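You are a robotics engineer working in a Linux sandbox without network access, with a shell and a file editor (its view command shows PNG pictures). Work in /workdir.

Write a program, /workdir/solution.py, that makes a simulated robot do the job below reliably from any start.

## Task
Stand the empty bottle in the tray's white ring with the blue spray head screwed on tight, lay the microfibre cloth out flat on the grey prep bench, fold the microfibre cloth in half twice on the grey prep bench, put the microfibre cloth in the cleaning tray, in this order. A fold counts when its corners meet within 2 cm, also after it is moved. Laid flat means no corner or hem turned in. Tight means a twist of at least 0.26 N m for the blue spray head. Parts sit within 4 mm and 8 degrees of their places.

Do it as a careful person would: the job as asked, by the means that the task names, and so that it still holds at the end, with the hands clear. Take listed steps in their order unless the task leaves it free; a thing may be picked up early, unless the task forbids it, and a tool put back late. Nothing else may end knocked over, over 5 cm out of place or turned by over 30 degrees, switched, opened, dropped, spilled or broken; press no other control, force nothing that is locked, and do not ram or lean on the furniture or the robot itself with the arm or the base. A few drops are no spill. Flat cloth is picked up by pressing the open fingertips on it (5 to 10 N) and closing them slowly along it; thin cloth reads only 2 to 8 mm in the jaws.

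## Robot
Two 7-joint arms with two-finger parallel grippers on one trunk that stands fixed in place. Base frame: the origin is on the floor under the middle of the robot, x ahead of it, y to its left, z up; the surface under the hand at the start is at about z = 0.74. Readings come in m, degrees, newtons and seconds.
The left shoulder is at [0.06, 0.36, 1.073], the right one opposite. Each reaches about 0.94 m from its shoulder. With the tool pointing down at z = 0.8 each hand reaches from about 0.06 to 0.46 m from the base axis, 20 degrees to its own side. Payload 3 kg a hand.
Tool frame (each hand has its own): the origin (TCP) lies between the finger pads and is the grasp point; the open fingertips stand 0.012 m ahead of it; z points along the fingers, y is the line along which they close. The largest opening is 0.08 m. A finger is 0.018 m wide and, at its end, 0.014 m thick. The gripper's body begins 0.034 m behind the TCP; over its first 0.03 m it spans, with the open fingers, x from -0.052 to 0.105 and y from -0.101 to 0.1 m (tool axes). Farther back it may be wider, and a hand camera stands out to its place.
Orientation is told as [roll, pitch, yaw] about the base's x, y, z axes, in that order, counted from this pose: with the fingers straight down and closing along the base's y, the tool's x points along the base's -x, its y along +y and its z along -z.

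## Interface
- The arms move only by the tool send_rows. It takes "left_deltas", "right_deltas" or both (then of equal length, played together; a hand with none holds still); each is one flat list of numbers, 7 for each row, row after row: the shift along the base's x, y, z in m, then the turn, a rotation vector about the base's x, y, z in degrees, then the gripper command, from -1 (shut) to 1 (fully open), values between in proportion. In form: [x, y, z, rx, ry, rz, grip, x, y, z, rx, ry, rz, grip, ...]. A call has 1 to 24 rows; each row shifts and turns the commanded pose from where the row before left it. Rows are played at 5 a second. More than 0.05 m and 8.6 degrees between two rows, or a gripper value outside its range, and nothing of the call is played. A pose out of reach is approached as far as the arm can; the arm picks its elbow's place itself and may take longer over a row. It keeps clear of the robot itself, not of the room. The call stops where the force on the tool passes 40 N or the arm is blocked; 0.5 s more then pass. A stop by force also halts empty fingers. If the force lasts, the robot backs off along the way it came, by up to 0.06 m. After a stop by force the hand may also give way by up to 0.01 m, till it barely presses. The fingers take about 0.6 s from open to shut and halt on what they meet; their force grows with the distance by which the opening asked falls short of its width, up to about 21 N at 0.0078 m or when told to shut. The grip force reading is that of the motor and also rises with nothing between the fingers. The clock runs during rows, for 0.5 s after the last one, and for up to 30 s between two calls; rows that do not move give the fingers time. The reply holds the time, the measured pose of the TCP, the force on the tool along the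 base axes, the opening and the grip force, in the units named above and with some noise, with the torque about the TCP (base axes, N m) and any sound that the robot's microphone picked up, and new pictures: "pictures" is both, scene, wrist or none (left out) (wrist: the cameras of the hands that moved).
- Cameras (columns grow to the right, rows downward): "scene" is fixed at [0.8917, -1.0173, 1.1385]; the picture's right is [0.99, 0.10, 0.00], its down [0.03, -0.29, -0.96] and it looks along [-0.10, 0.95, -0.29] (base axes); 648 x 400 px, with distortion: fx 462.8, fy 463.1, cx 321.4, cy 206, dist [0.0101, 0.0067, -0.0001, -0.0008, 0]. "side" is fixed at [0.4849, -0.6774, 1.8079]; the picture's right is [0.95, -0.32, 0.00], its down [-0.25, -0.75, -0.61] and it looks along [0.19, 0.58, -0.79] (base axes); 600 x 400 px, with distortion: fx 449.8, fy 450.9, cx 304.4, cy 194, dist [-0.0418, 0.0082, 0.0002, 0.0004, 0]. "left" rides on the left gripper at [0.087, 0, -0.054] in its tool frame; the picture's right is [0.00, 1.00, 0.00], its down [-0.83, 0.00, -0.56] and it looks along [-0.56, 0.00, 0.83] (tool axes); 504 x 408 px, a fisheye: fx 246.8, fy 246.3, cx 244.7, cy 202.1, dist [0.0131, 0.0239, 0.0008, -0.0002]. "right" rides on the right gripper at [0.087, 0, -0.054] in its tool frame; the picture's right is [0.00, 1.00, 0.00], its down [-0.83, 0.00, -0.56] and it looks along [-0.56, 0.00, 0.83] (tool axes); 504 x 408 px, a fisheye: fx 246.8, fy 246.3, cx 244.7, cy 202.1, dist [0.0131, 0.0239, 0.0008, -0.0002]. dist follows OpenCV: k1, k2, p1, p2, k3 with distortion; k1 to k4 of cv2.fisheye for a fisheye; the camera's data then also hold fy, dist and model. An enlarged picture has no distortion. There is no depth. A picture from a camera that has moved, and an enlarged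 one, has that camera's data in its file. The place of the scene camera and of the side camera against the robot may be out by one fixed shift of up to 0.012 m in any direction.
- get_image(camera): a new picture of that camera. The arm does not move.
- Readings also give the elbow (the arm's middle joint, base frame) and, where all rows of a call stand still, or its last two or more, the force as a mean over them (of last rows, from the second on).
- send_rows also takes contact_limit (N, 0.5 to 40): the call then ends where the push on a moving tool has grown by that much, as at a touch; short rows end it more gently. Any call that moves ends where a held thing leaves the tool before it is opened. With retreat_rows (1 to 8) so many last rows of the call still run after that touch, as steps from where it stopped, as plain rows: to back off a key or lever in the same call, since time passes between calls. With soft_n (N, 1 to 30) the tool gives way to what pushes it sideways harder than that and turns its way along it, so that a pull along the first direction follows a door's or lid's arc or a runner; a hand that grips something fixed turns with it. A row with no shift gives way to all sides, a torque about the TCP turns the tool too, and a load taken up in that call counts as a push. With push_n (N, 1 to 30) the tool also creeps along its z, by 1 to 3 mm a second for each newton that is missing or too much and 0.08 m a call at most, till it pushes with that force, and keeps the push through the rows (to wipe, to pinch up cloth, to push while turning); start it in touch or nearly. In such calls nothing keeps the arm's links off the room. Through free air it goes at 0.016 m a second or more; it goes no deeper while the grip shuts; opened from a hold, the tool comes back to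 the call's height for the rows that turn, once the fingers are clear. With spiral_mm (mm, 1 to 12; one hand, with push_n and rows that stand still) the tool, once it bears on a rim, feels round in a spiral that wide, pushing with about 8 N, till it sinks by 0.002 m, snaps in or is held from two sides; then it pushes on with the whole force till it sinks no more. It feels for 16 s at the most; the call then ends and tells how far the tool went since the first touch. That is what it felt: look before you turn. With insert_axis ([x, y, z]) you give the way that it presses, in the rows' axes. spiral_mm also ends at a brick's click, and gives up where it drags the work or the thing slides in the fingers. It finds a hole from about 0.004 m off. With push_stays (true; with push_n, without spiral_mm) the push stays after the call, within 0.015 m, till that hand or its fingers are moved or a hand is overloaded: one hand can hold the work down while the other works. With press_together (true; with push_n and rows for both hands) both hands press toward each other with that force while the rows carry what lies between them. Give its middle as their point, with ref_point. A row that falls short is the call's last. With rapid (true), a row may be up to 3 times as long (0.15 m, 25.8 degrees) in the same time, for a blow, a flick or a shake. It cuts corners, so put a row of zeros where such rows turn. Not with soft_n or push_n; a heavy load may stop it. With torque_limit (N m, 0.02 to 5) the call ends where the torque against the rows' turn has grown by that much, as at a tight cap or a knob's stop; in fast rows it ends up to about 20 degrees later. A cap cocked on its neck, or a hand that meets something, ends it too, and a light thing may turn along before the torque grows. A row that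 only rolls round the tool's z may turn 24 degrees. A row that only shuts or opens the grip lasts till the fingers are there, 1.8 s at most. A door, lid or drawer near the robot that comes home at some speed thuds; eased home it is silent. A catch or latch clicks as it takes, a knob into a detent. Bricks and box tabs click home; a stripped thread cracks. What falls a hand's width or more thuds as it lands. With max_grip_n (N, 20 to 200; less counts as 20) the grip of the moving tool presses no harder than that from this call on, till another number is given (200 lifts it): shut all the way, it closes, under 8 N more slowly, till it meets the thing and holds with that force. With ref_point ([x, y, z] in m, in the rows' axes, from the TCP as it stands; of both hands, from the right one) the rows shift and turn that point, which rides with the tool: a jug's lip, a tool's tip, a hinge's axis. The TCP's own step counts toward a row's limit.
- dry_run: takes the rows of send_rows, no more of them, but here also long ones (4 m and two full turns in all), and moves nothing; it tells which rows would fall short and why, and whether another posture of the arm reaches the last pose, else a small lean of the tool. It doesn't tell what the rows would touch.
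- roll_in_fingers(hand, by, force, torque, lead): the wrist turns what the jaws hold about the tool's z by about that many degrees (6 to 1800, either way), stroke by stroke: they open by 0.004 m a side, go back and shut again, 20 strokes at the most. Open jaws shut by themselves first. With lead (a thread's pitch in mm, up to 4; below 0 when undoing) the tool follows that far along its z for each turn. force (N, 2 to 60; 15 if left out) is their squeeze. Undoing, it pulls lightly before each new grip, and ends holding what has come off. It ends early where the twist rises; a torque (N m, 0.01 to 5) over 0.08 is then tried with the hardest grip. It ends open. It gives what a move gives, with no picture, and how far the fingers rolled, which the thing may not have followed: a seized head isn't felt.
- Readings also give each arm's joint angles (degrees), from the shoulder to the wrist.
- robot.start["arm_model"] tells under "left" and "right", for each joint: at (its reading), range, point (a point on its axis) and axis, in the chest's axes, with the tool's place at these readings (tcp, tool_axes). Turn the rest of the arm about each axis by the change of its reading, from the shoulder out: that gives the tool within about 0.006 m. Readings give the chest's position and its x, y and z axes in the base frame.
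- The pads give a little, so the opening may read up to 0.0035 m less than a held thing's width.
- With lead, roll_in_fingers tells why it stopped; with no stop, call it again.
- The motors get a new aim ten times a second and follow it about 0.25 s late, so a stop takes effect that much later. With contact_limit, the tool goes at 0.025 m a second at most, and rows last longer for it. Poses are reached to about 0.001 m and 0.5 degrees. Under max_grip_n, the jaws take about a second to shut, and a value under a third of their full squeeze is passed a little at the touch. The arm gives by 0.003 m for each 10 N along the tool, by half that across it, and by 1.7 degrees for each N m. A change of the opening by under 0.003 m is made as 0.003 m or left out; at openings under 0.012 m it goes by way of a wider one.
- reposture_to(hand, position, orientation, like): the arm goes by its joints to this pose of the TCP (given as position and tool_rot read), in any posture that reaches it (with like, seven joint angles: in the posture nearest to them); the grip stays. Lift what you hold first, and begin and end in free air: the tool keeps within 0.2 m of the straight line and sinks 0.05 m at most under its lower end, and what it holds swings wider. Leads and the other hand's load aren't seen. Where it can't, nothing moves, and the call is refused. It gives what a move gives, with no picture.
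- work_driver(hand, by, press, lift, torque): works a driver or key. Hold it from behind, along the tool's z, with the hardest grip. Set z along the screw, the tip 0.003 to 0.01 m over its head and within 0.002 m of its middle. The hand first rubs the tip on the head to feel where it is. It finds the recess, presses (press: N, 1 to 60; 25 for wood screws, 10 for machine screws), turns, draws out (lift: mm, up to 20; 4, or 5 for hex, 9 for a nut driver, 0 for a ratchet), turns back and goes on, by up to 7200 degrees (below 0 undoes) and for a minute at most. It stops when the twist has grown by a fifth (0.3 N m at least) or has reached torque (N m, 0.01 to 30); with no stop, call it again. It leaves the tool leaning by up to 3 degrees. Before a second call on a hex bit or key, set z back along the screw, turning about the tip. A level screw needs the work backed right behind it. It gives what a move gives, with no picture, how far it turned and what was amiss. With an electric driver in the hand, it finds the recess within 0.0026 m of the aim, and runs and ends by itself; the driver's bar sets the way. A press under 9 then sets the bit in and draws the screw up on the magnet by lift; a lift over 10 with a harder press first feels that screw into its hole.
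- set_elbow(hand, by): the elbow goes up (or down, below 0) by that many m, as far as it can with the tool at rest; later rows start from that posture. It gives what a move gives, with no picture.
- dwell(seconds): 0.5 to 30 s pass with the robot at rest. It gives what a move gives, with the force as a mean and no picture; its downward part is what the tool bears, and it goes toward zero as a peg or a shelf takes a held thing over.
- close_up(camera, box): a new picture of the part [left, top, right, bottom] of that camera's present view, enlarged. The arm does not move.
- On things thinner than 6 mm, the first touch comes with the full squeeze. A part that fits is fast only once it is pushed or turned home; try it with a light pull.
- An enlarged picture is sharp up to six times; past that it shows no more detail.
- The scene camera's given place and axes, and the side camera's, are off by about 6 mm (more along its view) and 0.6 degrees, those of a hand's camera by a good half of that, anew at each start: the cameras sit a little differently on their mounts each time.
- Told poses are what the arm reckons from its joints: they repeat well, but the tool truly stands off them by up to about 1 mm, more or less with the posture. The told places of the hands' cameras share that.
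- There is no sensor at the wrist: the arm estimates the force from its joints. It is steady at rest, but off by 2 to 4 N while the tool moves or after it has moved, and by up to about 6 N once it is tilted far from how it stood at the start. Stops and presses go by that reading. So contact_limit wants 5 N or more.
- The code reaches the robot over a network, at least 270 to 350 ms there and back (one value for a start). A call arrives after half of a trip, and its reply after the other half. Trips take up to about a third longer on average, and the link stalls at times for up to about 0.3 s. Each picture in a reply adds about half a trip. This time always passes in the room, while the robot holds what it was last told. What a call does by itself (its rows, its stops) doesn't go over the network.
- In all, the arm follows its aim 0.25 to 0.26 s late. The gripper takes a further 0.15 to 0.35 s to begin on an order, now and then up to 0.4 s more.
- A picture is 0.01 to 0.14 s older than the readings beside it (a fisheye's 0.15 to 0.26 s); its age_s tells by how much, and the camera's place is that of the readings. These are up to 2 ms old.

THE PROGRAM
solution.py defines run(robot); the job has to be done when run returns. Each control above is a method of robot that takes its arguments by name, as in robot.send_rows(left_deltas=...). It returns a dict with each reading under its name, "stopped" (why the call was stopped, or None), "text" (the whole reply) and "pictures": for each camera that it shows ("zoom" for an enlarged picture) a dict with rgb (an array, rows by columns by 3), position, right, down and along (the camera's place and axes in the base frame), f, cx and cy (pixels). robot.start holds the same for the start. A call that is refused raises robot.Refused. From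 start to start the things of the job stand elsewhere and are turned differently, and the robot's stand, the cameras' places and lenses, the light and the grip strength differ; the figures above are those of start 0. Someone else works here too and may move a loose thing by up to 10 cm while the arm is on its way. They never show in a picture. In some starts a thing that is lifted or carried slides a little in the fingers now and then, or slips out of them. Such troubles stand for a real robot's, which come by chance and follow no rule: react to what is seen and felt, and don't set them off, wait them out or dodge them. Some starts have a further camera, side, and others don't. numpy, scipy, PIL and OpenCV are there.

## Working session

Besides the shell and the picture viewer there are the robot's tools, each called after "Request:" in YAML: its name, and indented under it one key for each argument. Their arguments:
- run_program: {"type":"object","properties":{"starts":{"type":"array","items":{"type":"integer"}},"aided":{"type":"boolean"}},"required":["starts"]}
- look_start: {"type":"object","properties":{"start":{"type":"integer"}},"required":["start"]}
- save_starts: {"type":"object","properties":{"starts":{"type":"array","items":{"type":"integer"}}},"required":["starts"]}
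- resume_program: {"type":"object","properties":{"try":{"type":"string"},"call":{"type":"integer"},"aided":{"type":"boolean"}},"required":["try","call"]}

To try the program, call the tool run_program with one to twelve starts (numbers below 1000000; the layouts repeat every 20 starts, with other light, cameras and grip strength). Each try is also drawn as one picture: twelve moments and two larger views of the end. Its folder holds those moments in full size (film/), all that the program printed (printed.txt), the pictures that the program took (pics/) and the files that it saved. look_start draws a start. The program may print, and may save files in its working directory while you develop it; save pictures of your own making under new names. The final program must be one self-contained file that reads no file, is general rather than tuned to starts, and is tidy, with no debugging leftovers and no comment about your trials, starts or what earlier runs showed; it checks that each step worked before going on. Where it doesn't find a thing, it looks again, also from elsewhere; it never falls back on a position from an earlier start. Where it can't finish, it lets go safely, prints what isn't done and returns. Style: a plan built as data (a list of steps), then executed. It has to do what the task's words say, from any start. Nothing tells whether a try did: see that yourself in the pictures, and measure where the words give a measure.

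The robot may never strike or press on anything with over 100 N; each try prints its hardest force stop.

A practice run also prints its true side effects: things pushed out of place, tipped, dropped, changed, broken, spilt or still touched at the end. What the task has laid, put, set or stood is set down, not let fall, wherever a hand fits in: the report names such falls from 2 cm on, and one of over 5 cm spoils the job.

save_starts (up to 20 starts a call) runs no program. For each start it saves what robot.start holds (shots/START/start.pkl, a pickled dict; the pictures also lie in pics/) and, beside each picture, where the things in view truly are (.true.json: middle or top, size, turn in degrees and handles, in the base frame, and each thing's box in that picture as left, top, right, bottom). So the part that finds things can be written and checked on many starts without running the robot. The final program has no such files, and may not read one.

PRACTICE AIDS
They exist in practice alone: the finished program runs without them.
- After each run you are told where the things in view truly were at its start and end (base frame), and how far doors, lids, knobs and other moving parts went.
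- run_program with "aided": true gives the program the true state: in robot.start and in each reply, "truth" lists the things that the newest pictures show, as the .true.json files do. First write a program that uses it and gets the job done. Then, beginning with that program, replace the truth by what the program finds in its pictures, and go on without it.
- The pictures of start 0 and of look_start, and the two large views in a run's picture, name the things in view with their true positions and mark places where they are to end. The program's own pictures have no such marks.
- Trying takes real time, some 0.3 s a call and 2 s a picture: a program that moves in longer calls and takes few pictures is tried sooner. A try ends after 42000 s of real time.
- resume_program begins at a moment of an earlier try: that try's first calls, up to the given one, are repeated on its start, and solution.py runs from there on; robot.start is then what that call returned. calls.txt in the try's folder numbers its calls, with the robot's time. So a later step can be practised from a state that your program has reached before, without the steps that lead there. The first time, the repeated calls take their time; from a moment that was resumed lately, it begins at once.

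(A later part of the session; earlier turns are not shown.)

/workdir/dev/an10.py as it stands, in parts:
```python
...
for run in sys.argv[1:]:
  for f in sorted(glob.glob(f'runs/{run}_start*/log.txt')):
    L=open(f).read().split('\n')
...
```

```bash
cd /workdir; grep -H '^#[#S]' runs/051_start*/log.txt | sed 's#runs/051_start##; s#/log.txt##'
```

```text
213:#S notflat skew -18.4 lays 0
213:#S notflat skew 27.5 lays 0
213:#S flat skew -3.7 lays 1
213:#S flat skew 2.2 lays 2
213:## flat t345 1.0 ()
213:## f1 FAILED t378 (7 -7 15 2) (22 -10 13 4) top19 d177 b270 a-7 est 4 25
213:#S notflat skew -1.8 lays 0
213:#S notflat skew 11.0 lays 0
213:#S flat skew -6.2 lays 1
213:#S flat skew -2.9 lays 2
213:## flat t575 1.0 ()
213:## f1 FAILED t609 (-17 -14 16 13) (4 -17 15 14) top19 d171 b273 a4 est 21 19
213:#S notflat skew 6.8 lays 0
214:#S notflat skew -18.1 lays 0
214:#S notflat skew -15.8 lays 0
214:#S flat skew 6.5 lays 1
214:## flat t325 1.0 ()
214:## f1 t360 (2 -2 17 2) (7 -7 16 3) top20 d170 b270 a0 est 5 11
214:## f2 t390 z2 (2 -4 5) (8 -13 10) (-4 -2 19) xy 16 3d 18 top34 d174 b143 a2 est 15
214:## slid t408 z2 (2 -4 5) (7 -13 10) (-4 -3 19) xy 14 3d 17 top31 d173 b143 a0 est
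214:## tray t435 z6 (1 -2 10) (5 -8 14) (2 7 21) xy 15 3d 16 top36 d181 b144 a0 est 14
214:#S notflat skew -2.2 lays 0
214:#S notflat skew 5.8 lays 0
214:#S notflat skew 73.3 lays 0
214:#S notflat skew 45.8 lays 0
214:#S notflat skew 19.1 lays 0
215:#S notflat skew 19.4 lays 0
215:#S notflat skew 13.9 lays 0
215:#S flat skew -3.9 lays 1
215:#S flat skew 3.5 lays 2
215:## flat t337 1.0 ()
215:## f1 t374 (-3 -13 14 2) (7 -10 18 8) top20 d171 b270 a-1 est 2 15
215:## f2 FAILED t400 z2 (-1 -10 6) (4 -11 12) (-10 4 24) xy 20 3d 24 top42 d174 b140 a0 est 18
215:#S notflat skew -3.6 lays 0
215:#S notflat skew 14.4 lays 0
215:#S notflat skew 56.2 lays 0
215:#S flat skew 7.3 lays 0
215:## flat t782 1.0 ()
215:## f1 t823 (-2 -18 11 3) (8 -11 17 9) top20 d170 b272 a3 est 1 17
216:#S notflat skew -18.9 lays 0
216:#S notflat skew 20.5 lays 0
216:#S flat skew -10.4 lays 1
216:#S flat skew 6.2 lays 2
216:## flat t339 0.98 ()
216:## f1 t371 (10 -2 13 4) (7 -8 22 12) top22 d171 b269 a-1 est 2 11
216:## f2 t411 z2 (10 -2 5) (11 -18 4) (4 -9 12) xy 20 3d 20 top32 d177 b141 a-2 est 10
216:## slid t430 z2 (11 -2 5) (12 -18 3) (5 -9 12) xy 21 3d 21 top29 d177 b142 a-2 est
216:## tray t454 z7 (10 10 9) (12 -4 10) (7 7 17) xy 14 3d 14 top35 d182 b142 a-5 est 13
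216:#S notflat skew -3.4 lays 0
216:#S notflat skew -21.4 lays 0
216:#S notflat skew 60.8 lays 0
216:#S notflat skew 11.0 lays 0
216:#S notflat skew 34.9 lays 0
217:#S notflat skew 18.4 lays 0
217:#S notflat skew 5.4 lays 0
217:#S flat skew -2.4 lays 1
217:## flat t305 1.0 ()
217:## f1 t341 (-4 -12 8 6) (11 -13 18 6) top26 d171 b270 a0 est 12 18
217:## f2 t372 z2 (-6 -12 4) (3 -8 17) (-8 -2 21) xy 13 3d 20 top46 d173 b139 a0 est 12
217:## slid t391 z2 (-5 -12 4) (4 -9 16) (-7 -2 20) xy 13 3d 19 top42 d173 b140 a-3 est
217:## tray t416 z6 (-5 -11 9) (2 -9 18) (-7 0 22) xy 12 3d 17 top48 d181 b144 a0 est 13
217:#S notflat skew -1.9 lays 0
217:#S notflat skew 11.1 lays 0
217:#S notflat skew 12.1 lays 0
217:#S flat skew -5.0 lays 1
217:#S flat skew 5.1 lays 2
217:## flat t772 1.0 ()
217:## f1 t809 (-7 -13 12 8) (-1 -15 21 9) top24 d169 b272 a-1 est 15 11
218:#S notflat skew -18.3 lays 0
218:#S notflat skew -21.8 lays 0
218:#S flat skew 5.8 lays 0
218:## flat t418 0.99 ()
218:## f1 t455 (-2 -10 15 2) (5 -6 8 5) top20 d168 b269 a-3 est 4 11
218:## f2 t480 z2 (-1 -7 10) (3 -5 18) (-2 8 20) xy 15 3d 19 top46 d170 b137 a-4 est 15
218:## slid t498 z2 (-1 -8 10) (2 -6 17) (-3 7 20) xy 15 3d 19 top39 d170 b136 a-3 est
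218:## tray t522 z6 (2 -5 15) (0 -4 21) (-1 11 23) xy 16 3d 20 top43 d179 b142 a-1 est 16
218:#S notflat skew -2.2 lays 0
218:#S notflat skew 14.6 lays 0
218:#S notflat skew 81.1 lays 0
218:#S notflat skew 26.7 lays 0
219:#S notflat skew -18.3 lays 0
219:#S notflat skew 34.4 lays 0
219:#S flat skew -2.7 lays 1
219:## flat t294 1.0 ()
219:## f1 t330 (-1 -6 9 4) (8 -11 18 4) top23 d171 b269 a-9 est 1 15
219:## f2 FAILED t355 z2 (-2 -8 4) (6 -7 13) (-10 4 18) xy 19 3d 20 top44 d174 b139 a-7 est 18
219:#S notflat skew -2.4 lays 0
219:#S notflat skew -1.9 lays 0
219:#S notflat skew 75.5 lays 0
219:#S notflat skew 14.9 lays 0
219:#S flat skew -7.3 lays 1
219:#S flat skew -2.4 lays 2
219:## flat t732 1.0 ()
219:## f1 t772 (-7 -7 21 4) (6 -11 18 14) top22 d170 b269 a3 est 12 14
219:## f2 t798 z3 (-2 -9 6) (4 -8 9) (-3 -2 13) xy 10 3d 11 top33 d173 b138 a5 est 9
219:## slid t815 z3 (-2 -8 6) (3 -8 9) (-4 -1 13) xy 9 3d 10 top31 d172 b138 a-3 est
220:#S notflat skew -18.1 lays 0
220:#S notflat skew 26.1 lays 0
220:#S flat skew -7.2 lays 1
220:#S flat skew 6.1 lays 2
220:## flat t332 1.0 ()
220:## f1 t366 (-2 -8 13 2) (0 -16 16 12) top22 d166 b264 a-1 est 9 13
220:## f2 t392 z2 (-1 -8 6) (2 -8 9) (1 0 17) xy 8 3d 15 top37 d173 b139 a-0 est 9
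220:## slid t409 z2 (-1 -7 6) (2 -8 8) (1 1 16) xy 9 3d 14 top32 d173 b140 a-4 est
220:## tray t434 z6 (3 -4 9) (2 -5 12) (7 9 19) xy 14 3d 17 top37 d185 b145 a-1 est 17
220:#S notflat skew 4.6 lays 0
220:#S notflat skew 14.6 lays 0
220:#S flat skew 1.6 lays 0
220:## flat t581 1.0 ()
220:## f1 t619 (-9 -16 11 2) (6 -8 16 10) top25 d169 b270 a-0 est 17 11
220:## f2 t646 z2 (-8 -15 4) (3 -19 7) (-5 -8 14) xy 19 3d 20 top41 d174 b143 a2 est 11
220:## slid t663 z2 (-8 -14 4) (3 -20 6) (-5 -8 14) xy 20 3d 20 top39 d174 b143 a-3 est
220:## tray t692 z6 (-10 -8 9) (3 -10 9) (0 2 16) xy 13 3d 15 top44 d184 b144 a-3 est 11
221:#S notflat skew -18.4 lays 0
221:#S notflat skew 26.6 lays 0
221:#S notflat skew -5.1 lays 0
221:#S flat skew 3.5 lays 1
221:## flat t407 1.0 ()
221:## f1 t438 (3 -4 10 3) (9 -10 19 9) top22 d170 b271 a2 est 1 14
221:## f2 t464 z2 (2 -5 5) (8 -3 13) (-5 8 17) xy 17 3d 19 top43 d175 b138 a2 est 16
221:## slid t481 z2 (2 -5 5) (8 -4 13) (-4 8 16) xy 16 3d 18 top37 d174 b138 a-3 est
221:## tray FAILED t505 z6 (-2 3 9) (4 7 16) (-6 18 20) xy 19 3d 23 top41 d181 b143 a-7 est 20
221:#S notflat skew 5.4 lays 0
221:#S notflat skew 5.7 lays 0
221:#S notflat skew 5.3 lays 0
221:#S notflat skew 5.8 lays 0
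221:#S notflat skew 5.3 lays 0
221:#S notflat skew -13.0 lays 0
221:#S notflat skew -18.8 lays 0
222:#S notflat skew -19.1 lays 0
222:#S notflat skew 11.2 lays 0
222:#S flat skew -6.9 lays 1
222:#S flat skew -0.7 lays 2
222:## flat t357 1.0 ()
222:## f1 t393 (0 -12 16 2) (-5 -9 37 13) top37 d169 b270 a2 est 2 6
222:## f2 FAILED t419 z2 (0 -11 6) (19 -11 2) (12 9 23) xy 23 3d 29 top38 d183 b144 a7 est 21
222:#S notflat skew -5.2 lays 0
222:#S notflat skew 29.0 lays 0
222:#S notflat skew -17.0 lays 0
222:#S flat skew 3.9 lays 1
222:## flat t733 1.0 ()
222:## f1 t769 (4 -9 13 7) (11 -9 28 5) top28 d173 b270 a-1 est 1 16
222:## f2 FAILED t796 z2 (4 -9 5) (10 -8 10) (-11 11 31) xy 28 3d 36 top44 d175 b138 a0 est 30
222:#S notflat skew -3.2 lays 0
223:#S notflat skew -19.3 lays 0
223:#S notflat skew -15.3 lays 0
223:#S notflat skew -16.0 lays 1
223:#S flat skew 9.0 lays 2
223:## flat t397 1.0 ()
223:## f1 t432 (2 -8 16 2) (3 -7 24 4) top24 d170 b269 a3 est 2 9
223:## f2 FAILED t478 z2 (3 -7 8) (-33 1 9) (-10 3 47) xy 36 3d 46 top47 d179 b150 a1 est 32
223:#S notflat skew 14.8 lays 0
223:#S flat skew -4.9 lays 0
223:#S flat skew -4.8 lays 1
223:#S flat skew 0.1 lays 2
223:## flat t697 1.0 ()
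223:## f1 t733 (-5 -8 17 11) (0 -8 21 3) top27 d169 b270 a-3 est 11 6
223:## f2 t760 z3 (-5 -9 8) (4 -7 4) (-1 6 16) xy 15 3d 18 top41 d174 b139 a-1 est 13
223:## slid t776 z3 (-4 -9 8) (4 -7 4) (-1 6 16) xy 15 3d 18 top37 d173 b139 a-3 est
223:## tray t802 z8 (-4 -6 11) (4 -4 9) (1 10 19) xy 16 3d 18 top40 d183 b141 a0 est 15
223:#S notflat skew 2.2 lays 0
224:#S notflat skew 19.0 lays 0
224:#S flat skew -12.7 lays 0
224:#S flat skew 2.4 lays 1
224:## flat t316 1.0 ()
224:## f1 t349 (-5 -5 15 2) (13 -10 11 9) top22 d172 b269 a1 est 10 17
224:## f2 t381 z2 (-3 -4 11) (-2 -7 19) (-16 3 19) xy 16 3d 23 top52 d170 b139 a2 est 11
224:## slid t400 z2 (-3 -5 10) (-3 -8 18) (-15 1 16) xy 15 3d 20 top51 d172 b139 a-4 est
224:## tray t425 z6 (2 -3 15) (2 -2 22) (-5 11 21) xy 15 3d 19 top41 d183 b143 a6 est 16
224:#S notflat skew -3.8 lays 0
224:#S notflat skew 10.1 lays 0
224:#S flat skew -6.6 lays 0
224:#S flat skew -1.7 lays 1
224:## flat t632 1.0 ()
224:## f1 t672 (-4 -11 21 6) (11 -11 13 2) top22 d170 b269 a0 est 2 15
224:## f2 t699 z3 (-1 -10 8) (3 -7 15) (-7 2 21) xy 13 3d 19 top46 d173 b138 a-1 est 13
224:## slid t717 z3 (-1 -10 8) (3 -8 15) (-7 2 21) xy 14 3d 19 top42 d172 b138 a-3 est
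224:## tray t745 z7 (-2 -10 12) (2 -8 18) (-5 6 26) xy 16 3d 21 top48 d181 b143 a-6 est 15
```

```bash
cd /workdir; for f in runs/051_start*/log.txt; do echo $f; awk '/== fold the cloth in half again/{p=1} /## f2/{p=0; print} /## f1/{print} p&&/close_on_cloth/{print $1,$2,$3,$4,$5,$6,$7}' $f | grep -v 'w[2-9][0-9]\.' | cut -c1-150; done
```

```text
runs/051_start213/log.txt
## f1 FAILED t378 (7 -7 15 2) (22 -10 13 4) top19 d177 b270 a-7 est 4 25
## f1 FAILED t609 (-17 -14 16 13) (4 -17 15 14) top19 d171 b273 a4 est 21 19
runs/051_start214/log.txt
## f1 t360 (2 -2 17 2) (7 -7 16 3) top20 d170 b270 a0 est 5 11
376 pinch_cloth/close_on_cloth L(634 302 758) y-179 w8.0
## f2 t390 z2 (2 -4 5) (8 -13 10) (-4 -2 19) xy 16 3d 18 top34 d174 b143 a2 est 15
runs/051_start215/log.txt
## f1 t374 (-3 -13 14 2) (7 -10 18 8) top20 d171 b270 a-1 est 2 15
386 pinch_cloth/close_on_cloth L(639 247 757) y-181 w8.6
## f2 FAILED t400 z2 (-1 -10 6) (4 -11 12) (-10 4 24) xy 20 3d 24 top42 d174 b140 a0 est 18
## f1 t823 (-2 -18 11 3) (8 -11 17 9) top20 d170 b272 a3 est 1 17
runs/051_start216/log.txt
## f1 t371 (10 -2 13 4) (7 -8 22 12) top22 d171 b269 a-1 est 2 11
382 pinch_cloth/close_on_cloth L(650 313 758) y-180 w4.1
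398 pinch_cloth/close_on_cloth L(652 309 757) y-181 w8.5
## f2 t411 z2 (10 -2 5) (11 -18 4) (4 -9 12) xy 20 3d 20 top32 d177 b141 a-2 est 10
runs/051_start217/log.txt
## f1 t341 (-4 -12 8 6) (11 -13 18 6) top26 d171 b270 a0 est 12 18
356 pinch_cloth/close_on_cloth L(628 233 759) y-179 w6.8
## f2 t372 z2 (-6 -12 4) (3 -8 17) (-8 -2 21) xy 13 3d 20 top46 d173 b139 a0 est 12
## f1 t809 (-7 -13 12 8) (-1 -15 21 9) top24 d169 b272 a-1 est 15 11
826 pinch_cloth/close_on_cloth L(628 231 759) y-180 w7.3
runs/051_start218/log.txt
## f1 t455 (-2 -10 15 2) (5 -6 8 5) top20 d168 b269 a-3 est 4 11
466 pinch_cloth/close_on_cloth L(640 286 757) y-182 w8.4
## f2 t480 z2 (-1 -7 10) (3 -5 18) (-2 8 20) xy 15 3d 19 top46 d170 b137 a-4 est 15
runs/051_start219/log.txt
## f1 t330 (-1 -6 9 4) (8 -11 18 4) top23 d171 b269 a-9 est 1 15
342 pinch_cloth/close_on_cloth L(668 411 757) y-188 w8.0
## f2 FAILED t355 z2 (-2 -8 4) (6 -7 13) (-10 4 18) xy 19 3d 20 top44 d174 b139 a-7 est 18
## f1 t772 (-7 -7 21 4) (6 -11 18 14) top22 d170 b269 a3 est 12 14
784 pinch_cloth/close_on_cloth L(631 395 757) y-176 w8.0
## f2 t798 z3 (-2 -9 6) (4 -8 9) (-3 -2 13) xy 10 3d 11 top33 d173 b138 a5 est 9
runs/051_start220/log.txt
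## f1 t366 (-2 -8 13 2) (0 -16 16 12) top22 d166 b264 a-1 est 9 13
378 pinch_cloth/close_on_cloth L(631 269 758) y-181 w7.6
## f2 t392 z2 (-1 -8 6) (2 -8 9) (1 0 17) xy 8 3d 15 top37 d173 b139 a-0 est 9
## f1 t619 (-9 -16 11 2) (6 -8 16 10) top25 d169 b270 a-0 est 17 11
631 pinch_cloth/close_on_cloth L(627 262 757) y-180 w7.8
## f2 t646 z2 (-8 -15 4) (3 -19 7) (-5 -8 14) xy 19 3d 20 top41 d174 b143 a2 est 11
runs/051_start221/log.txt
## f1 t438 (3 -4 10 3) (9 -10 19 9) top22 d170 b271 a2 est 1 14
450 pinch_cloth/close_on_cloth L(631 297 758) y-178 w7.8
## f2 t464 z2 (2 -5 5) (8 -3 13) (-5 8 17) xy 17 3d 19 top43 d175 b138 a2 est 16
runs/051_start222/log.txt
## f1 t393 (0 -12 16 2) (-5 -9 37 13) top37 d169 b270 a2 est 2 6
405 pinch_cloth/close_on_cloth L(629 353 758) y-178 w6.7
## f2 FAILED t419 z2 (0 -11 6) (19 -11 2) (12 9 23) xy 23 3d 29 top38 d183 b144 a7 est 21
## f1 t769 (4 -9 13 7) (11 -9 28 5) top28 d173 b270 a-1 est 1 16
781 pinch_cloth/close_on_cloth L(649 360 758) y-180 w7.0
## f2 FAILED t796 z2 (4 -9 5) (10 -8 10) (-11 11 31) xy 28 3d 36 top44 d175 b138 a0 est 30
runs/051_start223/log.txt
## f1 t432 (2 -8 16 2) (3 -7 24 4) top24 d170 b269 a3 est 2 9
444 pinch_cloth/close_on_cloth L(624 344 759) y-177 w3.6
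465 pinch_cloth/close_on_cloth L(622 346 755) y-178 w7.0
## f2 FAILED t478 z2 (3 -7 8) (-33 1 9) (-10 3 47) xy 36 3d 46 top47 d179 b150 a1 est 32
## f1 t733 (-5 -8 17 11) (0 -8 21 3) top27 d169 b270 a-3 est 11 6
744 pinch_cloth/close_on_cloth L(630 355 758) y-182 w7.0
## f2 t760 z3 (-5 -9 8) (4 -7 4) (-1 6 16) xy 15 3d 18 top41 d174 b139 a-1 est 13
runs/051_start224/log.txt
## f1 t349 (-5 -5 15 2) (13 -10 11 9) top22 d172 b269 a1 est 10 17
367 pinch_cloth/close_on_cloth L(639 285 757) y-179 w7.8
## f2 t381 z2 (-3 -4 11) (-2 -7 19) (-16 3 19) xy 16 3d 23 top52 d170 b139 a2 est 11
## f1 t672 (-4 -11 21 6) (11 -11 13 2) top22 d170 b269 a0 est 2 15
683 pinch_cloth/close_on_cloth L(629 291 758) y-180 w7.0
## f2 t699 z3 (-1 -10 8) (3 -7 15) (-7 2 21) xy 13 3d 19 top46 d173 b138 a-1 est 13
```

```bash
cd /workdir; awk '/## tray FAILED/{p=1} p' runs/051_start221/log.txt | grep -v PIC | cut -c1-230 | head -70
```

```text
## tray FAILED t505 z6 (-2 3 9) (4 7 16) (-6 18 20) xy 19 3d 23 top41 d181 b143 a-7 est 20
510 let_go L(570 348 969) y-89 w80.0 R(428 -361 1077) y30 w80.0 (571 405 6) (569 408 9) (576 411 16) (567 424 20) 0.26 top41
512 let_go L(570 348 969) y-89 w80.0 R(428 -361 1077) y30 w80.0 (571 405 6) (569 408 9) (576 411 16) (567 424 20) 0.26 top41
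513 let_go L(569 349 1015) y-89 w80.0 R(428 -361 1077) y30 w80.0 (571 405 6) (569 408 9) (576 411 16) (567 424 20) 0.26 top41
514 let_go L(570 349 1015) y-89 w80.0 R(427 -362 1124) y30 w80.0 (571 405 6) (569 408 9) (576 411 16) (567 424 20) 0.26 top41
515 let_go L(570 349 1015) y-89 w80.0 R(427 -362 1124) y30 w80.0 (571 405 6) (569 408 9) (576 411 16) (567 424 20) 0.26 top41
516 let_go L(570 349 1015) y-89 w80.0 R(427 -362 1124) y30 w80.0 (571 405 6) (569 408 9) (576 411 16) (567 424 20) 0.26 top41
== lay the cloth out flat
518 travel_alone/go L(498 419 1020) y-89 w80.0 R(428 -361 1077) y30 w80.0 (571 405 6) (569 408 9) (576 411 16) (567 424 20) 0.26 top41
   > see_cloth d181 b140 s0.28 gaps(15 8 9 7) corners (430 554) (405 433) (589 539) (578 410)
#S notflat skew 5.4 lays 0
522 travel_alone/go L(498 486 867) y0 w80.0 R(428 -361 1077) y30 w80.0 (571 405 6) (569 408 9) (576 411 16) (567 424 20) 0.26 top41
525 fetch_cloth/close_on_cloth L(498 486 782) y0 w60.0 R(428 -361 1077) y30 w80.0 (571 405 6) (569 408 9) (576 411 15) (567 424 20) 0.26 top41
530 fetch_cloth/close_on_cloth L(498 486 770) y0 w0.0 R(428 -361 1077) y30 w80.0 (570 404 6) (568 407 9) (575 410 15) (567 423 20) 0.26 top41
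535 open_out/fetch_cloth L(430 59 790) y0 w0.0 R(428 -362 1077) y30 w80.0 (570 404 6) (568 407 9) (575 410 15) (567 423 20) 0.26 top41
538 fetch_cloth/release_cloth L(429 60 899) y0 w40.0 R(429 -361 1077) y30 w80.0 (570 404 6) (568 407 9) (575 410 15) (567 423 20) 0.26 top41
541 travel_alone/go L(430 82 1023) y-90 w80.0 R(428 -361 1077) y30 w80.0 (570 404 6) (568 407 9) (575 410 15) (567 423 20) 0.26 top41
544 search/go L(419 360 1150) y0 w80.0 R(478 -101 1148) y0 w80.0 (570 404 6) (568 407 9) (575 410 15) (567 423 20) 0.26 top41
550 travel_alone/go L(563 474 1083) y-22 w80.0 R(428 -361 1077) y30 w80.0 (570 404 6) (568 407 9) (575 410 15) (567 423 20) 0.26 top41
   > see_cloth d180 b140 s0.28 gaps(15 8 10 8) corners (432 555) (405 432) (589 536) (575 408)
#S notflat skew 5.7 lays 0
553 travel_alone/go L(498 482 870) y0 w80.0 R(428 -361 1077) y30 w80.0 (570 404 6) (568 407 9) (575 410 15) (567 423 20) 0.26 top41
556 fetch_cloth/close_on_cloth L(499 482 785) y0 w60.0 R(428 -361 1077) y30 w80.0 (570 404 6) (568 407 9) (575 410 15) (567 423 20) 0.26 top41
562 fetch_cloth/close_on_cloth L(499 482 766) y0 w0.0 R(428 -362 1077) y30 w80.0 (570 404 6) (568 407 9) (575 410 16) (566 423 20) 0.26 top42
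568 open_out/fetch_cloth L(429 60 788) y0 w0.0 R(428 -362 1077) y30 w80.0 (570 404 6) (568 407 9) (575 410 15) (567 423 20) 0.26 top41
571 fetch_cloth/release_cloth L(429 61 898) y0 w40.0 R(428 -361 1077) y30 w80.0 (570 404 6) (568 407 9) (575 410 15) (567 423 20) 0.26 top41
574 travel_alone/go L(430 83 1021) y-89 w80.0 R(428 -361 1077) y30 w80.0 (570 404 6) (568 407 9) (575 410 15) (567 423 20) 0.26 top41
577 search/go L(420 360 1148) y0 w80.0 R(477 -102 1147) y0 w80.0 (570 404 6) (568 407 9) (575 410 15) (567 423 20) 0.26 top41
583 travel_alone/go L(563 475 1081) y-22 w80.0 R(428 -362 1078) y30 w80.0 (570 404 6) (568 407 9) (575 410 15) (567 423 20) 0.26 top41
   > see_cloth d180 b140 s0.28 gaps(15 8 10 8) corners (431 555) (404 433) (589 535) (574 406)
#S notflat skew 5.3 lays 0
587 travel_alone/go L(499 482 868) y0 w80.0 R(428 -362 1078) y30 w80.0 (570 404 6) (568 407 9) (575 410 15) (567 423 20) 0.26 top41
589 fetch_cloth/close_on_cloth L(499 482 783) y0 w60.0 R(428 -362 1078) y30 w80.0 (570 404 6) (568 407 9) (575 410 15) (567 423 20) 0.26 top41
594 fetch_cloth/close_on_cloth L(500 482 769) y0 w0.0 R(428 -362 1078) y30 w80.0 (570 404 6) (568 406 9) (575 410 15) (567 422 20) 0.27 top41
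600 open_out/fetch_cloth L(429 60 790) y0 w0.0 R(428 -362 1078) y30 w80.0 (570 404 6) (568 407 9) (575 410 15) (567 422 20) 0.27 top41
602 fetch_cloth/release_cloth L(430 61 900) y0 w40.0 R(427 -362 1078) y30 w80.0 (570 404 6) (568 407 9) (575 410 15) (567 422 20) 0.27 top41
606 travel_alone/go L(430 83 1023) y-90 w80.0 R(428 -362 1078) y30 w80.0 (570 404 6) (568 407 9) (575 410 15) (567 422 20) 0.27 top41
609 search/go L(420 361 1150) y0 w80.0 R(478 -102 1147) y0 w80.0 (570 404 6) (568 407 9) (575 410 15) (567 422 20) 0.27 top41
617 travel_alone/go L(564 474 1083) y-22 w80.0 R(427 -361 1077) y30 w80.0 (570 404 6) (568 407 9) (575 410 15) (567 422 20) 0.27 top41
   > see_cloth d181 b140 s0.28 gaps(14 9 9 8) corners (429 553) (404 432) (589 536) (573 406)
#S notflat skew 5.8 lays 0
621 travel_alone/go L(499 482 870) y0 w80.0 R(427 -362 1077) y30 w80.0 (570 404 6) (568 407 9) (575 410 15) (567 422 20) 0.27 top41
623 fetch_cloth/close_on_cloth L(500 482 785) y0 w60.0 R(427 -362 1077) y30 w80.0 (570 404 6) (568 407 9) (575 410 15) (567 422 20) 0.27 top41
630 fetch_cloth/close_on_cloth L(499 481 767) y0 w0.0 R(427 -362 1077) y30 w80.0 (570 404 6) (568 407 9) (575 410 16) (566 423 20) 0.26 top40
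635 open_out/fetch_cloth L(430 61 789) y0 w0.0 R(427 -362 1077) y30 w80.0 (570 404 6) (568 407 9) (575 410 15) (567 422 20) 0.27 top41
638 fetch_cloth/release_cloth L(430 61 899) y0 w40.0 R(427 -362 1077) y30 w80.0 (570 404 6) (568 407 9) (575 410 15) (567 422 20) 0.27 top41
641 travel_alone/go L(430 83 1022) y-90 w80.0 R(427 -362 1077) y30 w80.0 (570 404 6) (568 407 9) (575 410 15) (567 422 20) 0.27 top41
644 search/go L(420 360 1149) y0 w80.0 R(477 -102 1148) y0 w80.0 (570 404 6) (568 407 9) (575 410 15) (567 422 20) 0.27 top41
650 travel_alone/go L(563 474 1082) y-22 w80.0 R(427 -362 1077) y30 w80.0 (570 404 6) (568 407 9) (575 410 15) (567 422 20) 0.27 top41
   > see_cloth d180 b140 s0.28 gaps(14 9 10 8) corners (430 554) (404 433) (591 533) (574 406)
#S notflat skew 5.3 lays 0
654 travel_alone/go L(498 482 868) y0 w80.0 R(427 -362 1077) y30 w80.0 (570 404 6) (568 407 9) (575 410 15) (567 422 20) 0.27 top41
656 fetch_cloth/close_on_cloth L(499 482 783) y0 w60.0 R(427 -362 1077) y30 w80.0 (570 404 6) (568 407 9) (575 410 15) (567 422 20) 0.27 top41
666 fetch_cloth/close_on_cloth L(499 482 766) y0 w4.3 R(427 -362 1077) y30 w80.0 (568 405 6) (566 408 9) (572 410 16) (561 427 21) 0.25 top36
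672 open_out/fetch_cloth L(428 60 788) y0 w4.1 R(427 -362 1078) y30 w80.0 (484 109 2) (382 207 3) (379 127 2) (488 35 2) 0.32 top58
674 fetch_cloth/release_cloth L(429 61 897) y0 w40.0 R(427 -362 1077) y30 w80.0 (484 109 2) (382 207 3) (379 127 2) (488 34 2) 0.33 top58
678 travel_alone/go L(429 83 1021) y-90 w80.0 R(427 -362 1077) y30 w80.0 (484 109 2) (382 207 3) (379 127 2) (488 34 2) 0.33 top58
   > see_cloth d223 b171 s0.33 gaps(15 24 46 56) corners (393 232) (307 100) (519 120) (486 26)
#S notflat skew -13.0 lays 0
683 travel_alone/go L(429 563 1078) y-30 w80.0 R(338 163 867) y92 w80.0 (484 109 2) (382 207 3) (379 127 2) (488 34 2) 0.33 top58
   > corner_in (328 163)
686 pinch_cloth/close_on_cloth L(429 563 1078) y-30 w80.0 R(337 163 762) y92 w43.8 (483 113 2) (382 207 2) (379 127 1) (496 29 2) 0.33 top47
694 pinch_cloth/close_on_cloth L(429 563 1078) y-30 w80.0 R(338 163 765) y92 w0.0 (469 121 2) (361 207 2) (360 126 1) (483 31 2) 0.33 top46
695 take_tip/pinch_cloth L(429 563 1077) y-30 w80.0 R(337 162 783) y92 w0.0 (470 121 2) (361 207 2) (360 126 2) (483 30 2) 0.34 top49
698 travel_alone/go L(429 563 1077) y-30 w80.0 R(344 164 868) y92 w80.0 (470 121 2) (361 207 2) (360 126 2) (483 30 2) 0.34 top49
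   > corner_in (307 163)
!! Trouble('the cloth lies where a hand cannot take it')
701 let_go L(429 563 1077) y-30 w80.0 R(344 163 868) y92 w80.0 (470 121 2) (361 207 2) (360 126 2) (483 30 2) 0.34 top49
703 let_go L(429 563 1077) y-30 w80.0 R(344 163 868) y92 w80.0 (470 121 2) (361 207 2) (360 126 2) (483 30 2) 0.34 top49
704 let_go L(428 563 1125) y-30 w80.0 R(343 163 868) y92 w80.0 (470 121 2) (361 207 2) (360 126 2) (483 30 2) 0.34 top49
```

```bash
cd /workdir; for f in runs/04[6-9]_start*/log.txt runs/05*_start*/log.txt; do grep -H 'fetch_cloth/close_on_cloth' $f | grep -v 'w60\.\|w59\.' | awk '{print $1,$3,$4,$5,$6,$7}' | sed 's#runs/##; s#/log.txt##'; done
```

```text
046_start180:407 L(494 486 768) y0 w8.2
046_start180:788 L(493 504 766) y0 w8.0
046_start181:572 L(492 487 766) y0 w9.5
046_start183:624 L(497 552 766) y0 w0.0
046_start183:654 L(495 549 769) y0 w0.0
046_start183:686 L(497 548 776) y0 w0.0
046_start183:718 L(496 548 770) y0 w0.0
046_start183:750 L(496 549 774) y0 w0.0
046_start183:782 L(497 549 774) y0 w0.0
046_start185:705 L(393 552 767) y0 w13.5
046_start186:528 L(399 490 766) y0 w11.3
046_start187:430 L(496 589 766) y0 w6.6
046_start188:560 L(393 498 766) y0 w8.6
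046_start189:402 L(398 434 767) y0 w13.0
046_start190:444 L(451 444 766) y0 w11.2
046_start190:717 L(451 446 766) y0 w12.5
046_start191:473 L(391 442 766) y0 w10.4
050_start201:457 L(501 502 767) y0 w22.1
050_start201:459 L(500 502 768) y0 w13.4
050_start204:733 L(449 490 766) y0 w1.5
050_start204:767 L(450 486 772) y0 w0.0
050_start204:802 L(450 486 772) y0 w0.0
050_start206:637 L(399 492 768) y0 w13.1
050_start207:573 L(503 595 766) y0 w10.4
050_start209:787 L(399 439 768) y0 w14.8
050_start212:531 L(397 553 770) y0 w0.0
050_start212:565 L(397 550 769) y0 w0.0
050_start212:597 L(398 550 769) y0 w0.0
050_start212:631 L(399 550 770) y0 w0.0
050_start212:672 L(399 550 766) y0 w4.0
051_start214:451 L(394 491 768) y0 w12.3
051_start216:475 L(398 538 767) y0 w7.8
051_start217:433 L(402 439 768) y0 w14.5
051_start218:539 L(403 486 766) y0 w13.3
051_start220:450 L(497 497 767) y0 w15.1
051_start221:530 L(498 486 770) y0 w0.0
051_start221:562 L(499 482 766) y0 w0.0
051_start221:594 L(500 482 769) y0 w0.0
051_start221:630 L(499 481 767) y0 w0.0
051_start221:666 L(499 482 766) y0 w4.3
051_start223:818 L(499 546 767) y0 w12.8
051_start224:443 L(455 488 766) y0 w12.0
```

```bash
cd /workdir; for s in 213 215 218 219 221 223 214 216; do echo "--- $s"; grep -B5 '^!!' runs/051_start$s/log.txt | grep -v 'PIC' | grep -B4 -v 'corners of the' | cut -c1-250 | grep -B4 '^!!' | grep -v '^--' ; done | grep -v 'check_fold\|look_down' | head -120
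```

```text
--- 213
   > see_cloth d177 b270 s0.52 gaps(3 10 8 10) corners (554 283) (530 18) (726 257) (696 6)
375 travel_alone/go L(667 -46 970) y-89 w80.0 R(430 -361 1076) y30 w80.0 (696 8 15) (690 16 2) (706 269 4) (727 256 13) 0.52 top19 stops so far: 1, the hardest at 43 N
379 travel_alone/go L(716 188 971) y-89 w80.0 R(430 -360 1076) y30 w80.0 (696 8 15) (690 16 2) (706 269 4) (727 256 13) 0.52 top19 stops so far: 1, the hardest at 43 N
!! Trouble('corners of the cloth lie 25 mm apart')
   > see_cloth d171 b273 s0.52 gaps(3 5 8 13) corners (522 257) (542 -9) (682 270) (704 10)
605 travel_alone/go L(673 -38 972) y-90 w80.0 R(430 -361 1078) y29 w80.0 (687 253 15) (682 270 14) (710 16 13) (694 1 16) 0.53 top19 stops so far: 2, the hardest at 53 N
609 travel_alone/go L(680 195 972) y-90 w80.0 R(430 -360 1078) y30 w80.0 (687 253 15) (682 270 14) (710 16 13) (694 1 16) 0.53 top19 stops so far: 2, the hardest at 53 N
!! Trouble('corners of the cloth lie 21 mm apart')
814 lay_flat/open_out L(418 240 998) y-90 w2.4 R(418 41 996) y90 w2.4 (418 242 263) (318 73 21) (333 41 14) (413 -5 228) 0.24 top262 stops so far: 2, the hardest at 53 N
816 open_out/lay_down L(318 239 1112) y-91 w2.4 R(318 41 1107) y90 w2.4 (320 242 375) (292 280 71) (301 31 25) (335 7 348) 0.12 top375 stops so far: 2, the hardest at 53 N
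817 open_out/lay_down L(318 244 1111) y-91 w2.4 R(318 37 1108) y90 w0.0 (319 247 374) (265 394 115) (354 232 2) (429 285 164) 0.16 top374 stops so far: 2, the hardest at 53 N stopped in row 1 (left hand): the force on the tool changed by as much as w
821 open_out/lay_down L(682 244 767) y-90 w2.4 R(680 34 768) y90 w0.0 (682 248 30) (396 162 2) (462 104 10) (482 348 6) 0.43 top48 stops so far: 2, the hardest at 53 N
!! Trouble('the right hand has no hold of the cloth')
--- 215
398 travel_alone/go L(622 -6 937) y-89 w80.0 R(429 -360 1078) y30 w79.6 (708 -10 6) (709 0 2) (699 4 24) (713 -11 12) 0.28 top42
   > see_cloth d174 b140 s0.28 gaps(8 6 9 3) corners (545 120) (545 -8) (708 127) (715 -10)
400 travel_alone/go L(669 -45 967) y-90 w80.0 R(429 -360 1078) y30 w79.6 (708 -10 6) (709 0 2) (699 4 24) (713 -11 12) 0.28 top42
!! Trouble('corners of the cloth lie 18 mm apart')
   > corner_in (490 -135)
501 pinch_cloth/close_on_cloth L(428 509 1073) y-30 w80.0 R(478 -136 756) y124 w44.1 (402 -410 24) (490 -134 2) (264 -27 7) (490 -185 11) 0.61 top27
510 pinch_cloth/close_on_cloth L(427 509 1073) y-30 w80.0 R(478 -136 754) y125 w8.2 (412 -405 23) (481 -137 1) (265 -24 7) (496 -177 11) 0.61 top28
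511 find_diagonal/trail_from_right_hand L(427 510 1073) y-30 w80.0 R(473 -130 897) y128 w0.0 (412 -405 23) (497 -125 2) (265 -24 7) (496 -176 11) 0.61 top27 stopped in row 4 (right hand): the held thing left the tool; the commanded pose is now the me
!! Trouble('stopped in row 4 (right hand): the held thing left the tool; the commanded pose is now the measured one')
616 open_out/take_short_hem L(429 513 1080) y-29 w80.0 R(373 -94 793) y13 w3.2 (498 161 5) (377 -96 61) (520 -84 7) (480 248 3) 0.6 top69
623 travel_alone/go L(509 -60 870) y-109 w80.0 R(373 -95 793) y13 w3.2 (497 161 5) (377 -96 61) (521 -84 7) (479 248 3) 0.6 top69
   > corner_in (520 -83)
623 pinch_cloth/close_on_cloth L(509 -60 870) y-109 w80.0 R(373 -95 793) y13 w3.2 (497 161 5) (377 -96 61) (521 -84 7) (479 248 3) 0.6 top69
!! Trouble('the hands would meet')
--- 218
250 lay_flat/open_out L(419 270 996) y-89 w2.3 R(420 54 998) y89 w2.0 (344 -7 11) (423 55 235) (419 260 266) (502 195 4) 0.26 top266
252 open_out/lay_down L(319 267 1109) y-91 w2.3 R(318 57 1110) y90 w2.0 (257 49 45) (321 51 353) (320 255 373) (332 273 68) 0.16 top373
253 open_out/lay_down L(319 277 1108) y-91 w2.3 R(320 47 1109) y89 w0.0 (363 321 2) (340 388 171) (321 264 372) (216 330 75) 0.14 top372 stopped in row 1 (right hand): the held thing left the tool; the commanded pose is now the measured one
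258 open_out/lay_down L(680 270 768) y-90 w2.3 R(680 53 770) y90 w0.0 (375 285 2) (479 350 14) (680 257 35) (461 240 2) 0.44 top35
!! Trouble('the right hand has no hold of the cloth')
678 pinch_cloth/close_on_cloth L(429 564 1076) y-29 w79.8 R(290 -80 755) y154 w2.6 (528 -24 2) (425 283 16) (481 114 2) (297 -83 12) 0.65 top22
681 open_out/take_short_hem L(429 564 1076) y-29 w79.8 R(290 -84 793) y21 w2.6 (490 -68 2) (429 255 17) (466 79 2) (284 -85 50) 0.6 top54
686 travel_alone/go L(518 -12 866) y-113 w79.8 R(289 -85 793) y20 w2.6 (490 -68 2) (429 255 17) (466 79 2) (284 -85 50) 0.6 top54
   > corner_in (489 -64)
!! Trouble('the cloth lies where a hand cannot take it')
--- 219
353 travel_alone/go L(629 161 936) y-89 w80.1 R(429 -361 1077) y30 w80.1 (708 155 2) (705 147 4) (713 147 13) (699 160 18) 0.28 top44
   > see_cloth d174 b139 s0.27 gaps(9 9 7 3) corners (562 296) (543 174) (723 282) (713 148)
356 travel_alone/go L(703 87 966) y-90 w80.1 R(429 -361 1077) y30 w80.1 (708 155 2) (705 147 4) (713 147 13) (699 160 18) 0.28 top44
!! Trouble('corners of the cloth lie 18 mm apart')
457 open_out/lay_doubled L(646 399 997) y0 w2.4 R(553 9 997) y179 w2.8 (551 9 243) (596 272 112) (643 399 263) (575 222 207) 0.26 top262
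460 open_out/lay_doubled L(434 393 768) y0 w2.4 R(343 14 768) y179 w2.8 (342 14 13) (512 253 5) (432 394 33) (404 216 1) 0.31 top40
462 take_short_hem/release_cloth L(435 393 768) y0 w2.4 R(344 12 878) y179 w29.7 (340 14 7) (514 264 4) (432 394 33) (406 229 2) 0.32 top38
467 travel_alone/go L(435 393 768) y0 w2.4 R(517 163 1041) y29 w79.8 (340 14 7) (515 264 4) (432 394 34) (406 229 2) 0.32 top38
!! Trouble('no corner of the doubled cloth lies free')
557 pinch_cloth/close_on_cloth L(430 662 1079) y-29 w80.1 R(321 39 754) y155 w3.5 (524 214 2) (322 39 7) (550 99 6) (433 405 2) 0.6 top21
560 open_out/take_short_hem L(430 662 1079) y-29 w80.1 R(320 33 792) y22 w3.2 (513 189 2) (323 37 46) (517 60 7) (444 384 2) 0.55 top57
564 travel_alone/go L(544 116 869) y-113 w80.1 R(321 33 791) y23 w3.2 (513 189 2) (323 37 46) (517 60 7) (444 384 2) 0.55 top57
   > corner_in (514 61)
!! Trouble('the cloth lies where a hand cannot take it')
--- 221
236 travel_alone/go L(446 286 768) y-179 w3.8 R(559 89 1041) y29 w79.5 (319 -34 25) (569 182 2) (478 311 20) (544 43 5) 0.54 top31
239 take_short_hem/release_cloth L(446 287 876) y-179 w29.6 R(559 90 1042) y29 w79.5 (319 -34 25) (570 181 2) (472 341 2) (544 43 5) 0.57 top26
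243 travel_alone/go L(429 565 1077) y-30 w79.8 R(350 -101 869) y-21 w79.5 (319 -34 25) (570 181 2) (472 341 2) (544 43 5) 0.57 top26
!! Trouble('the cloth is not where it was')
500 draw_into_tray/release_cloth L(506 530 878) y-2 w40.3 R(428 -361 1077) y30 w80.0 (571 405 6) (569 408 9) (576 411 16) (567 424 20) 0.26 top41
503 travel_alone/go L(517 367 1059) y-80 w80.0 R(428 -361 1077) y30 w80.0 (571 405 6) (569 408 9) (576 411 16) (567 424 20) 0.26 top41
506 travel_alone/go L(570 348 969) y-89 w80.0 R(428 -361 1077) y30 w80.0 (571 405 6) (569 408 9) (576 411 16) (567 424 20) 0.26 top41
!! Trouble('corners of the cloth lie 20 mm apart')
694 pinch_cloth/close_on_cloth L(429 563 1078) y-30 w80.0 R(338 163 765) y92 w0.0 (469 121 2) (361 207 2) (360 126 1) (483 31 2) 0.33 top46
695 take_tip/pinch_cloth L(429 563 1077) y-30 w80.0 R(337 162 783) y92 w0.0 (470 121 2) (361 207 2) (360 126 2) (483 30 2) 0.34 top49
698 travel_alone/go L(429 563 1077) y-30 w80.0 R(344 164 868) y92 w80.0 (470 121 2) (361 207 2) (360 126 2) (483 30 2) 0.34 top49
   > corner_in (307 163)
!! Trouble('the cloth lies where a hand cannot take it')
--- 223
   > corner_in (372 356)
   > corner_in (387 116)
351 pinch_cloth/close_on_cloth L(387 346 809) y-86 w43.6 R(401 127 808) y92 w43.6 (704 105 11) (389 109 18) (373 358 10) (707 348 9) 0.96 top23 stops so far: 1 stopped in row 4 (left hand): the arm was blocked (arm near the other arm); the commanded 
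!! Trouble('stopped in row 4 (left hand): the arm was blocked (arm near the other arm); the commanded pose is now the measured one')
--- 214
588 pinch_cloth/close_on_cloth L(429 564 1078) y-29 w79.8 R(355 -70 755) y150 w2.5 (538 135 2) (356 -71 8) (577 8 2) (444 308 6) 0.61 top22 stops so far: 1, the hardest at 42 N
591 open_out/take_short_hem L(429 564 1078) y-29 w79.8 R(354 -75 792) y22 w2.5 (526 102 2) (354 -72 46) (541 -37 2) (456 285 6) 0.57 top55 stops so far: 1, the hardest at 42 N
597 travel_alone/go L(568 24 868) y-109 w79.8 R(354 -75 792) y22 w2.5 (526 101 2) (354 -72 47) (541 -37 2) (456 285 6) 0.57 top55 stops so far: 1, the hardest at 42 N
   > corner_in (541 -34)
!! Trouble('the cloth lies where a hand cannot take it')
771 open_out/lay_doubled L(652 299 997) y0 w1.5 R(558 -91 997) y0 w3.6 (549 18 137) (654 299 251) (606 182 129) (510 -112 215) 0.3 top257 stops so far: 1, the hardest at 42 N
774 open_out/lay_doubled L(439 294 768) y0 w1.5 R(348 -85 768) y0 w3.6 (431 -13 8) (441 294 21) (485 164 16) (294 -94 6) 0.33 top32 stops so far: 1, the hardest at 42 N
776 take_short_hem/release_cloth L(440 294 767) y0 w1.5 R(349 -85 877) y0 w29.6 (429 15 6) (442 294 21) (486 185 17) (314 -74 4) 0.35 top34 stops so far: 1, the hardest at 42 N
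779 travel_alone/go L(440 295 768) y0 w1.5 R(526 98 1040) y30 w80.0 (429 15 6) (442 295 21) (486 185 17) (314 -74 4) 0.35 top34 stops so far: 1, the hardest at 42 N
!! Trouble('no corner of the doubled cloth lies free')
--- 216
609 travel_alone/go L(440 308 877) y0 w30.0 R(523 111 1042) y30 w79.9 (470 356 3) (529 55 2) (370 -14 8) (292 275 5) 0.6 top35
609 travel_alone/go L(440 308 877) y0 w30.0 R(523 111 1042) y30 w79.9 (470 356 3) (529 55 2) (370 -14 8) (292 275 5) 0.6 top35
612 travel_alone/go L(440 308 877) y0 w30.0 R(347 -75 869) y-14 w79.9 (470 356 3) (529 55 2) (370 -14 8) (292 275 5) 0.6 top35
616 travel_alone/go L(429 611 1077) y-29 w79.9 R(348 -75 869) y-14 w79.9 (470 356 3) (529 55 2) (370 -14 8) (292 275 5) 0.6 top35
!! Trouble('the cloth is not where it was')
```

```bash
cd /workdir; ls -t dev/*.py | head -8; cat dev/an10.py; echo ------; cat dev/an9.py
```

```text
dev/core.py
dev/x3.py
dev/an13.py
dev/an12.py
dev/an11.py
dev/an10.py
dev/an9.py
dev/an8.py
import re,sys,glob,numpy as np
def parse(l):
    m=re.findall(r'\((-?\d+) (-?\d+) (-?\d+)\)',l); v=np.array(m,float); return v[0]-[0,0,740],v[2:6],float(re.search(r' w([\d.]+)',l).group(1))
out=[]
for run in sys.argv[1:]:
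  for f in sorted(glob.glob(f'runs/{run}_start*/log.txt')):
    L=open(f).read().split('\n')
    for i,l in enumerate(L):
        if l.startswith('== fold the cloth in half again'):
            seg=[]
            for m in L[i+1:]:
                if m.startswith('=='): break
                seg.append(m)
            cl=[m for m in seg if 'close_on_cloth' in m]; li=[m for m in seg if 'fold_again/lift_left_end L' in m]; fo=[m for m in seg if re.match(r'\d+ (_do/)?fold_again L',m)]; rel=[m for m in seg if 'fold_again/release_cloth' in m]
            if not rel: continue
            h0,c0,_=parse(cl[-2]); h1,c1,w=parse(cl[-1]); h2,c2,_=parse(li[-1]); h3,c3,_=parse(fo[-1]); _,c4,_=parse(rel[-1])
            o=np.argsort(c0[:,1]); lf=o[2:]; rt=o[:2]; BL,TL=lf[np.argsort(-c0[lf,1])]; BR=rt[np.argmax(c0[rt,1])]
            s=lambda v:'(%3d %3d %3d)'%tuple(v)
            out.append((c4[BL][2],'%s n%d w%.1f BL0%s TL0%s | closed%s%s | mid%s%s | end%s%s | BL-BR%s'%(f[5:8]+f[-12:-8],len(cl)//2,w,s(c0[BL]-h0*[1,1,0]),s(c0[TL]-h0*[1,1,0]),s(c1[BL]-h1*[1,1,0]),s(c1[TL]-h1*[1,1,0]),s(c2[BL]-h2),s(c2[TL]-h2),s(c3[BL]-h3),s(c3[TL]-h3),s(c4[BL]-c4[BR]*[1,1,0]))))
for _,l in sorted(out): print(l)
------
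import pickle,re,numpy as np
np.set_printoptions(suppress=True,linewidth=200)
rows=pickle.load(open('/tmp/rows2.pkl','rb')); rs=[]
for r in rows:
    if r['run'] not in ('034','046','050'): continue
    t=[m for m in r['nxt'] if m.startswith('## tray')]; f=[m for m in r['nxt'] if m.startswith('## f2')]
    if not f: continue
    def P(m): return np.array(re.findall(r'\((-?\d+) (-?\d+) (-?\d+)\)',m),float), [int(v) for v in re.search(r'xy (\d+) 3d (\d+)',m).groups()]
    a,g=P(f[0]); r.update(bx=a[2,0],by=a[2,1],bz=a[2,2],dy=a[1,1]-a[2,1],dx=a[1,0]-a[2,0],g3=g[1],gxy=g[0])
    rs.append(r)
    print(r['run'],r['s'],'skew%3d turn%3d c%3d y%4d zBL%3d'%(r['diag'],r['turn'],r['c'],r['y'],r['zBL']),f[0][6:].split(' top')[0],'|',t[0].split(' top')[0][13:] if t else '')
def col(k,rs=rs): return np.array([r[k] for r in rs],float)
def reg(y,xs,rs=rs):
    X=np.c_[np.ones(len(rs)),np.array([col(x,rs) for x in xs]).T]; Y=col(y,rs); b=np.linalg.lstsq(X,Y,rcond=None)[0]; sd=(Y-X@b).std(ddof=X.shape[1])
    print(len(rs),y,xs,b.round(2),'se',(sd*np.sqrt(np.diag(np.linalg.inv(X.T@X)))).round(2),'sd %.1f -> %.1f'%(Y.std(),sd))
q=[r for r in rs if r['gxy']<35]
for r in q: r['r50']=r['run']=='050'; r['xL']=r['c']+r['turn']/2
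for y in ('bx','by','bz','dy'): reg(y,['diag','xL','y','r50'],q)
```

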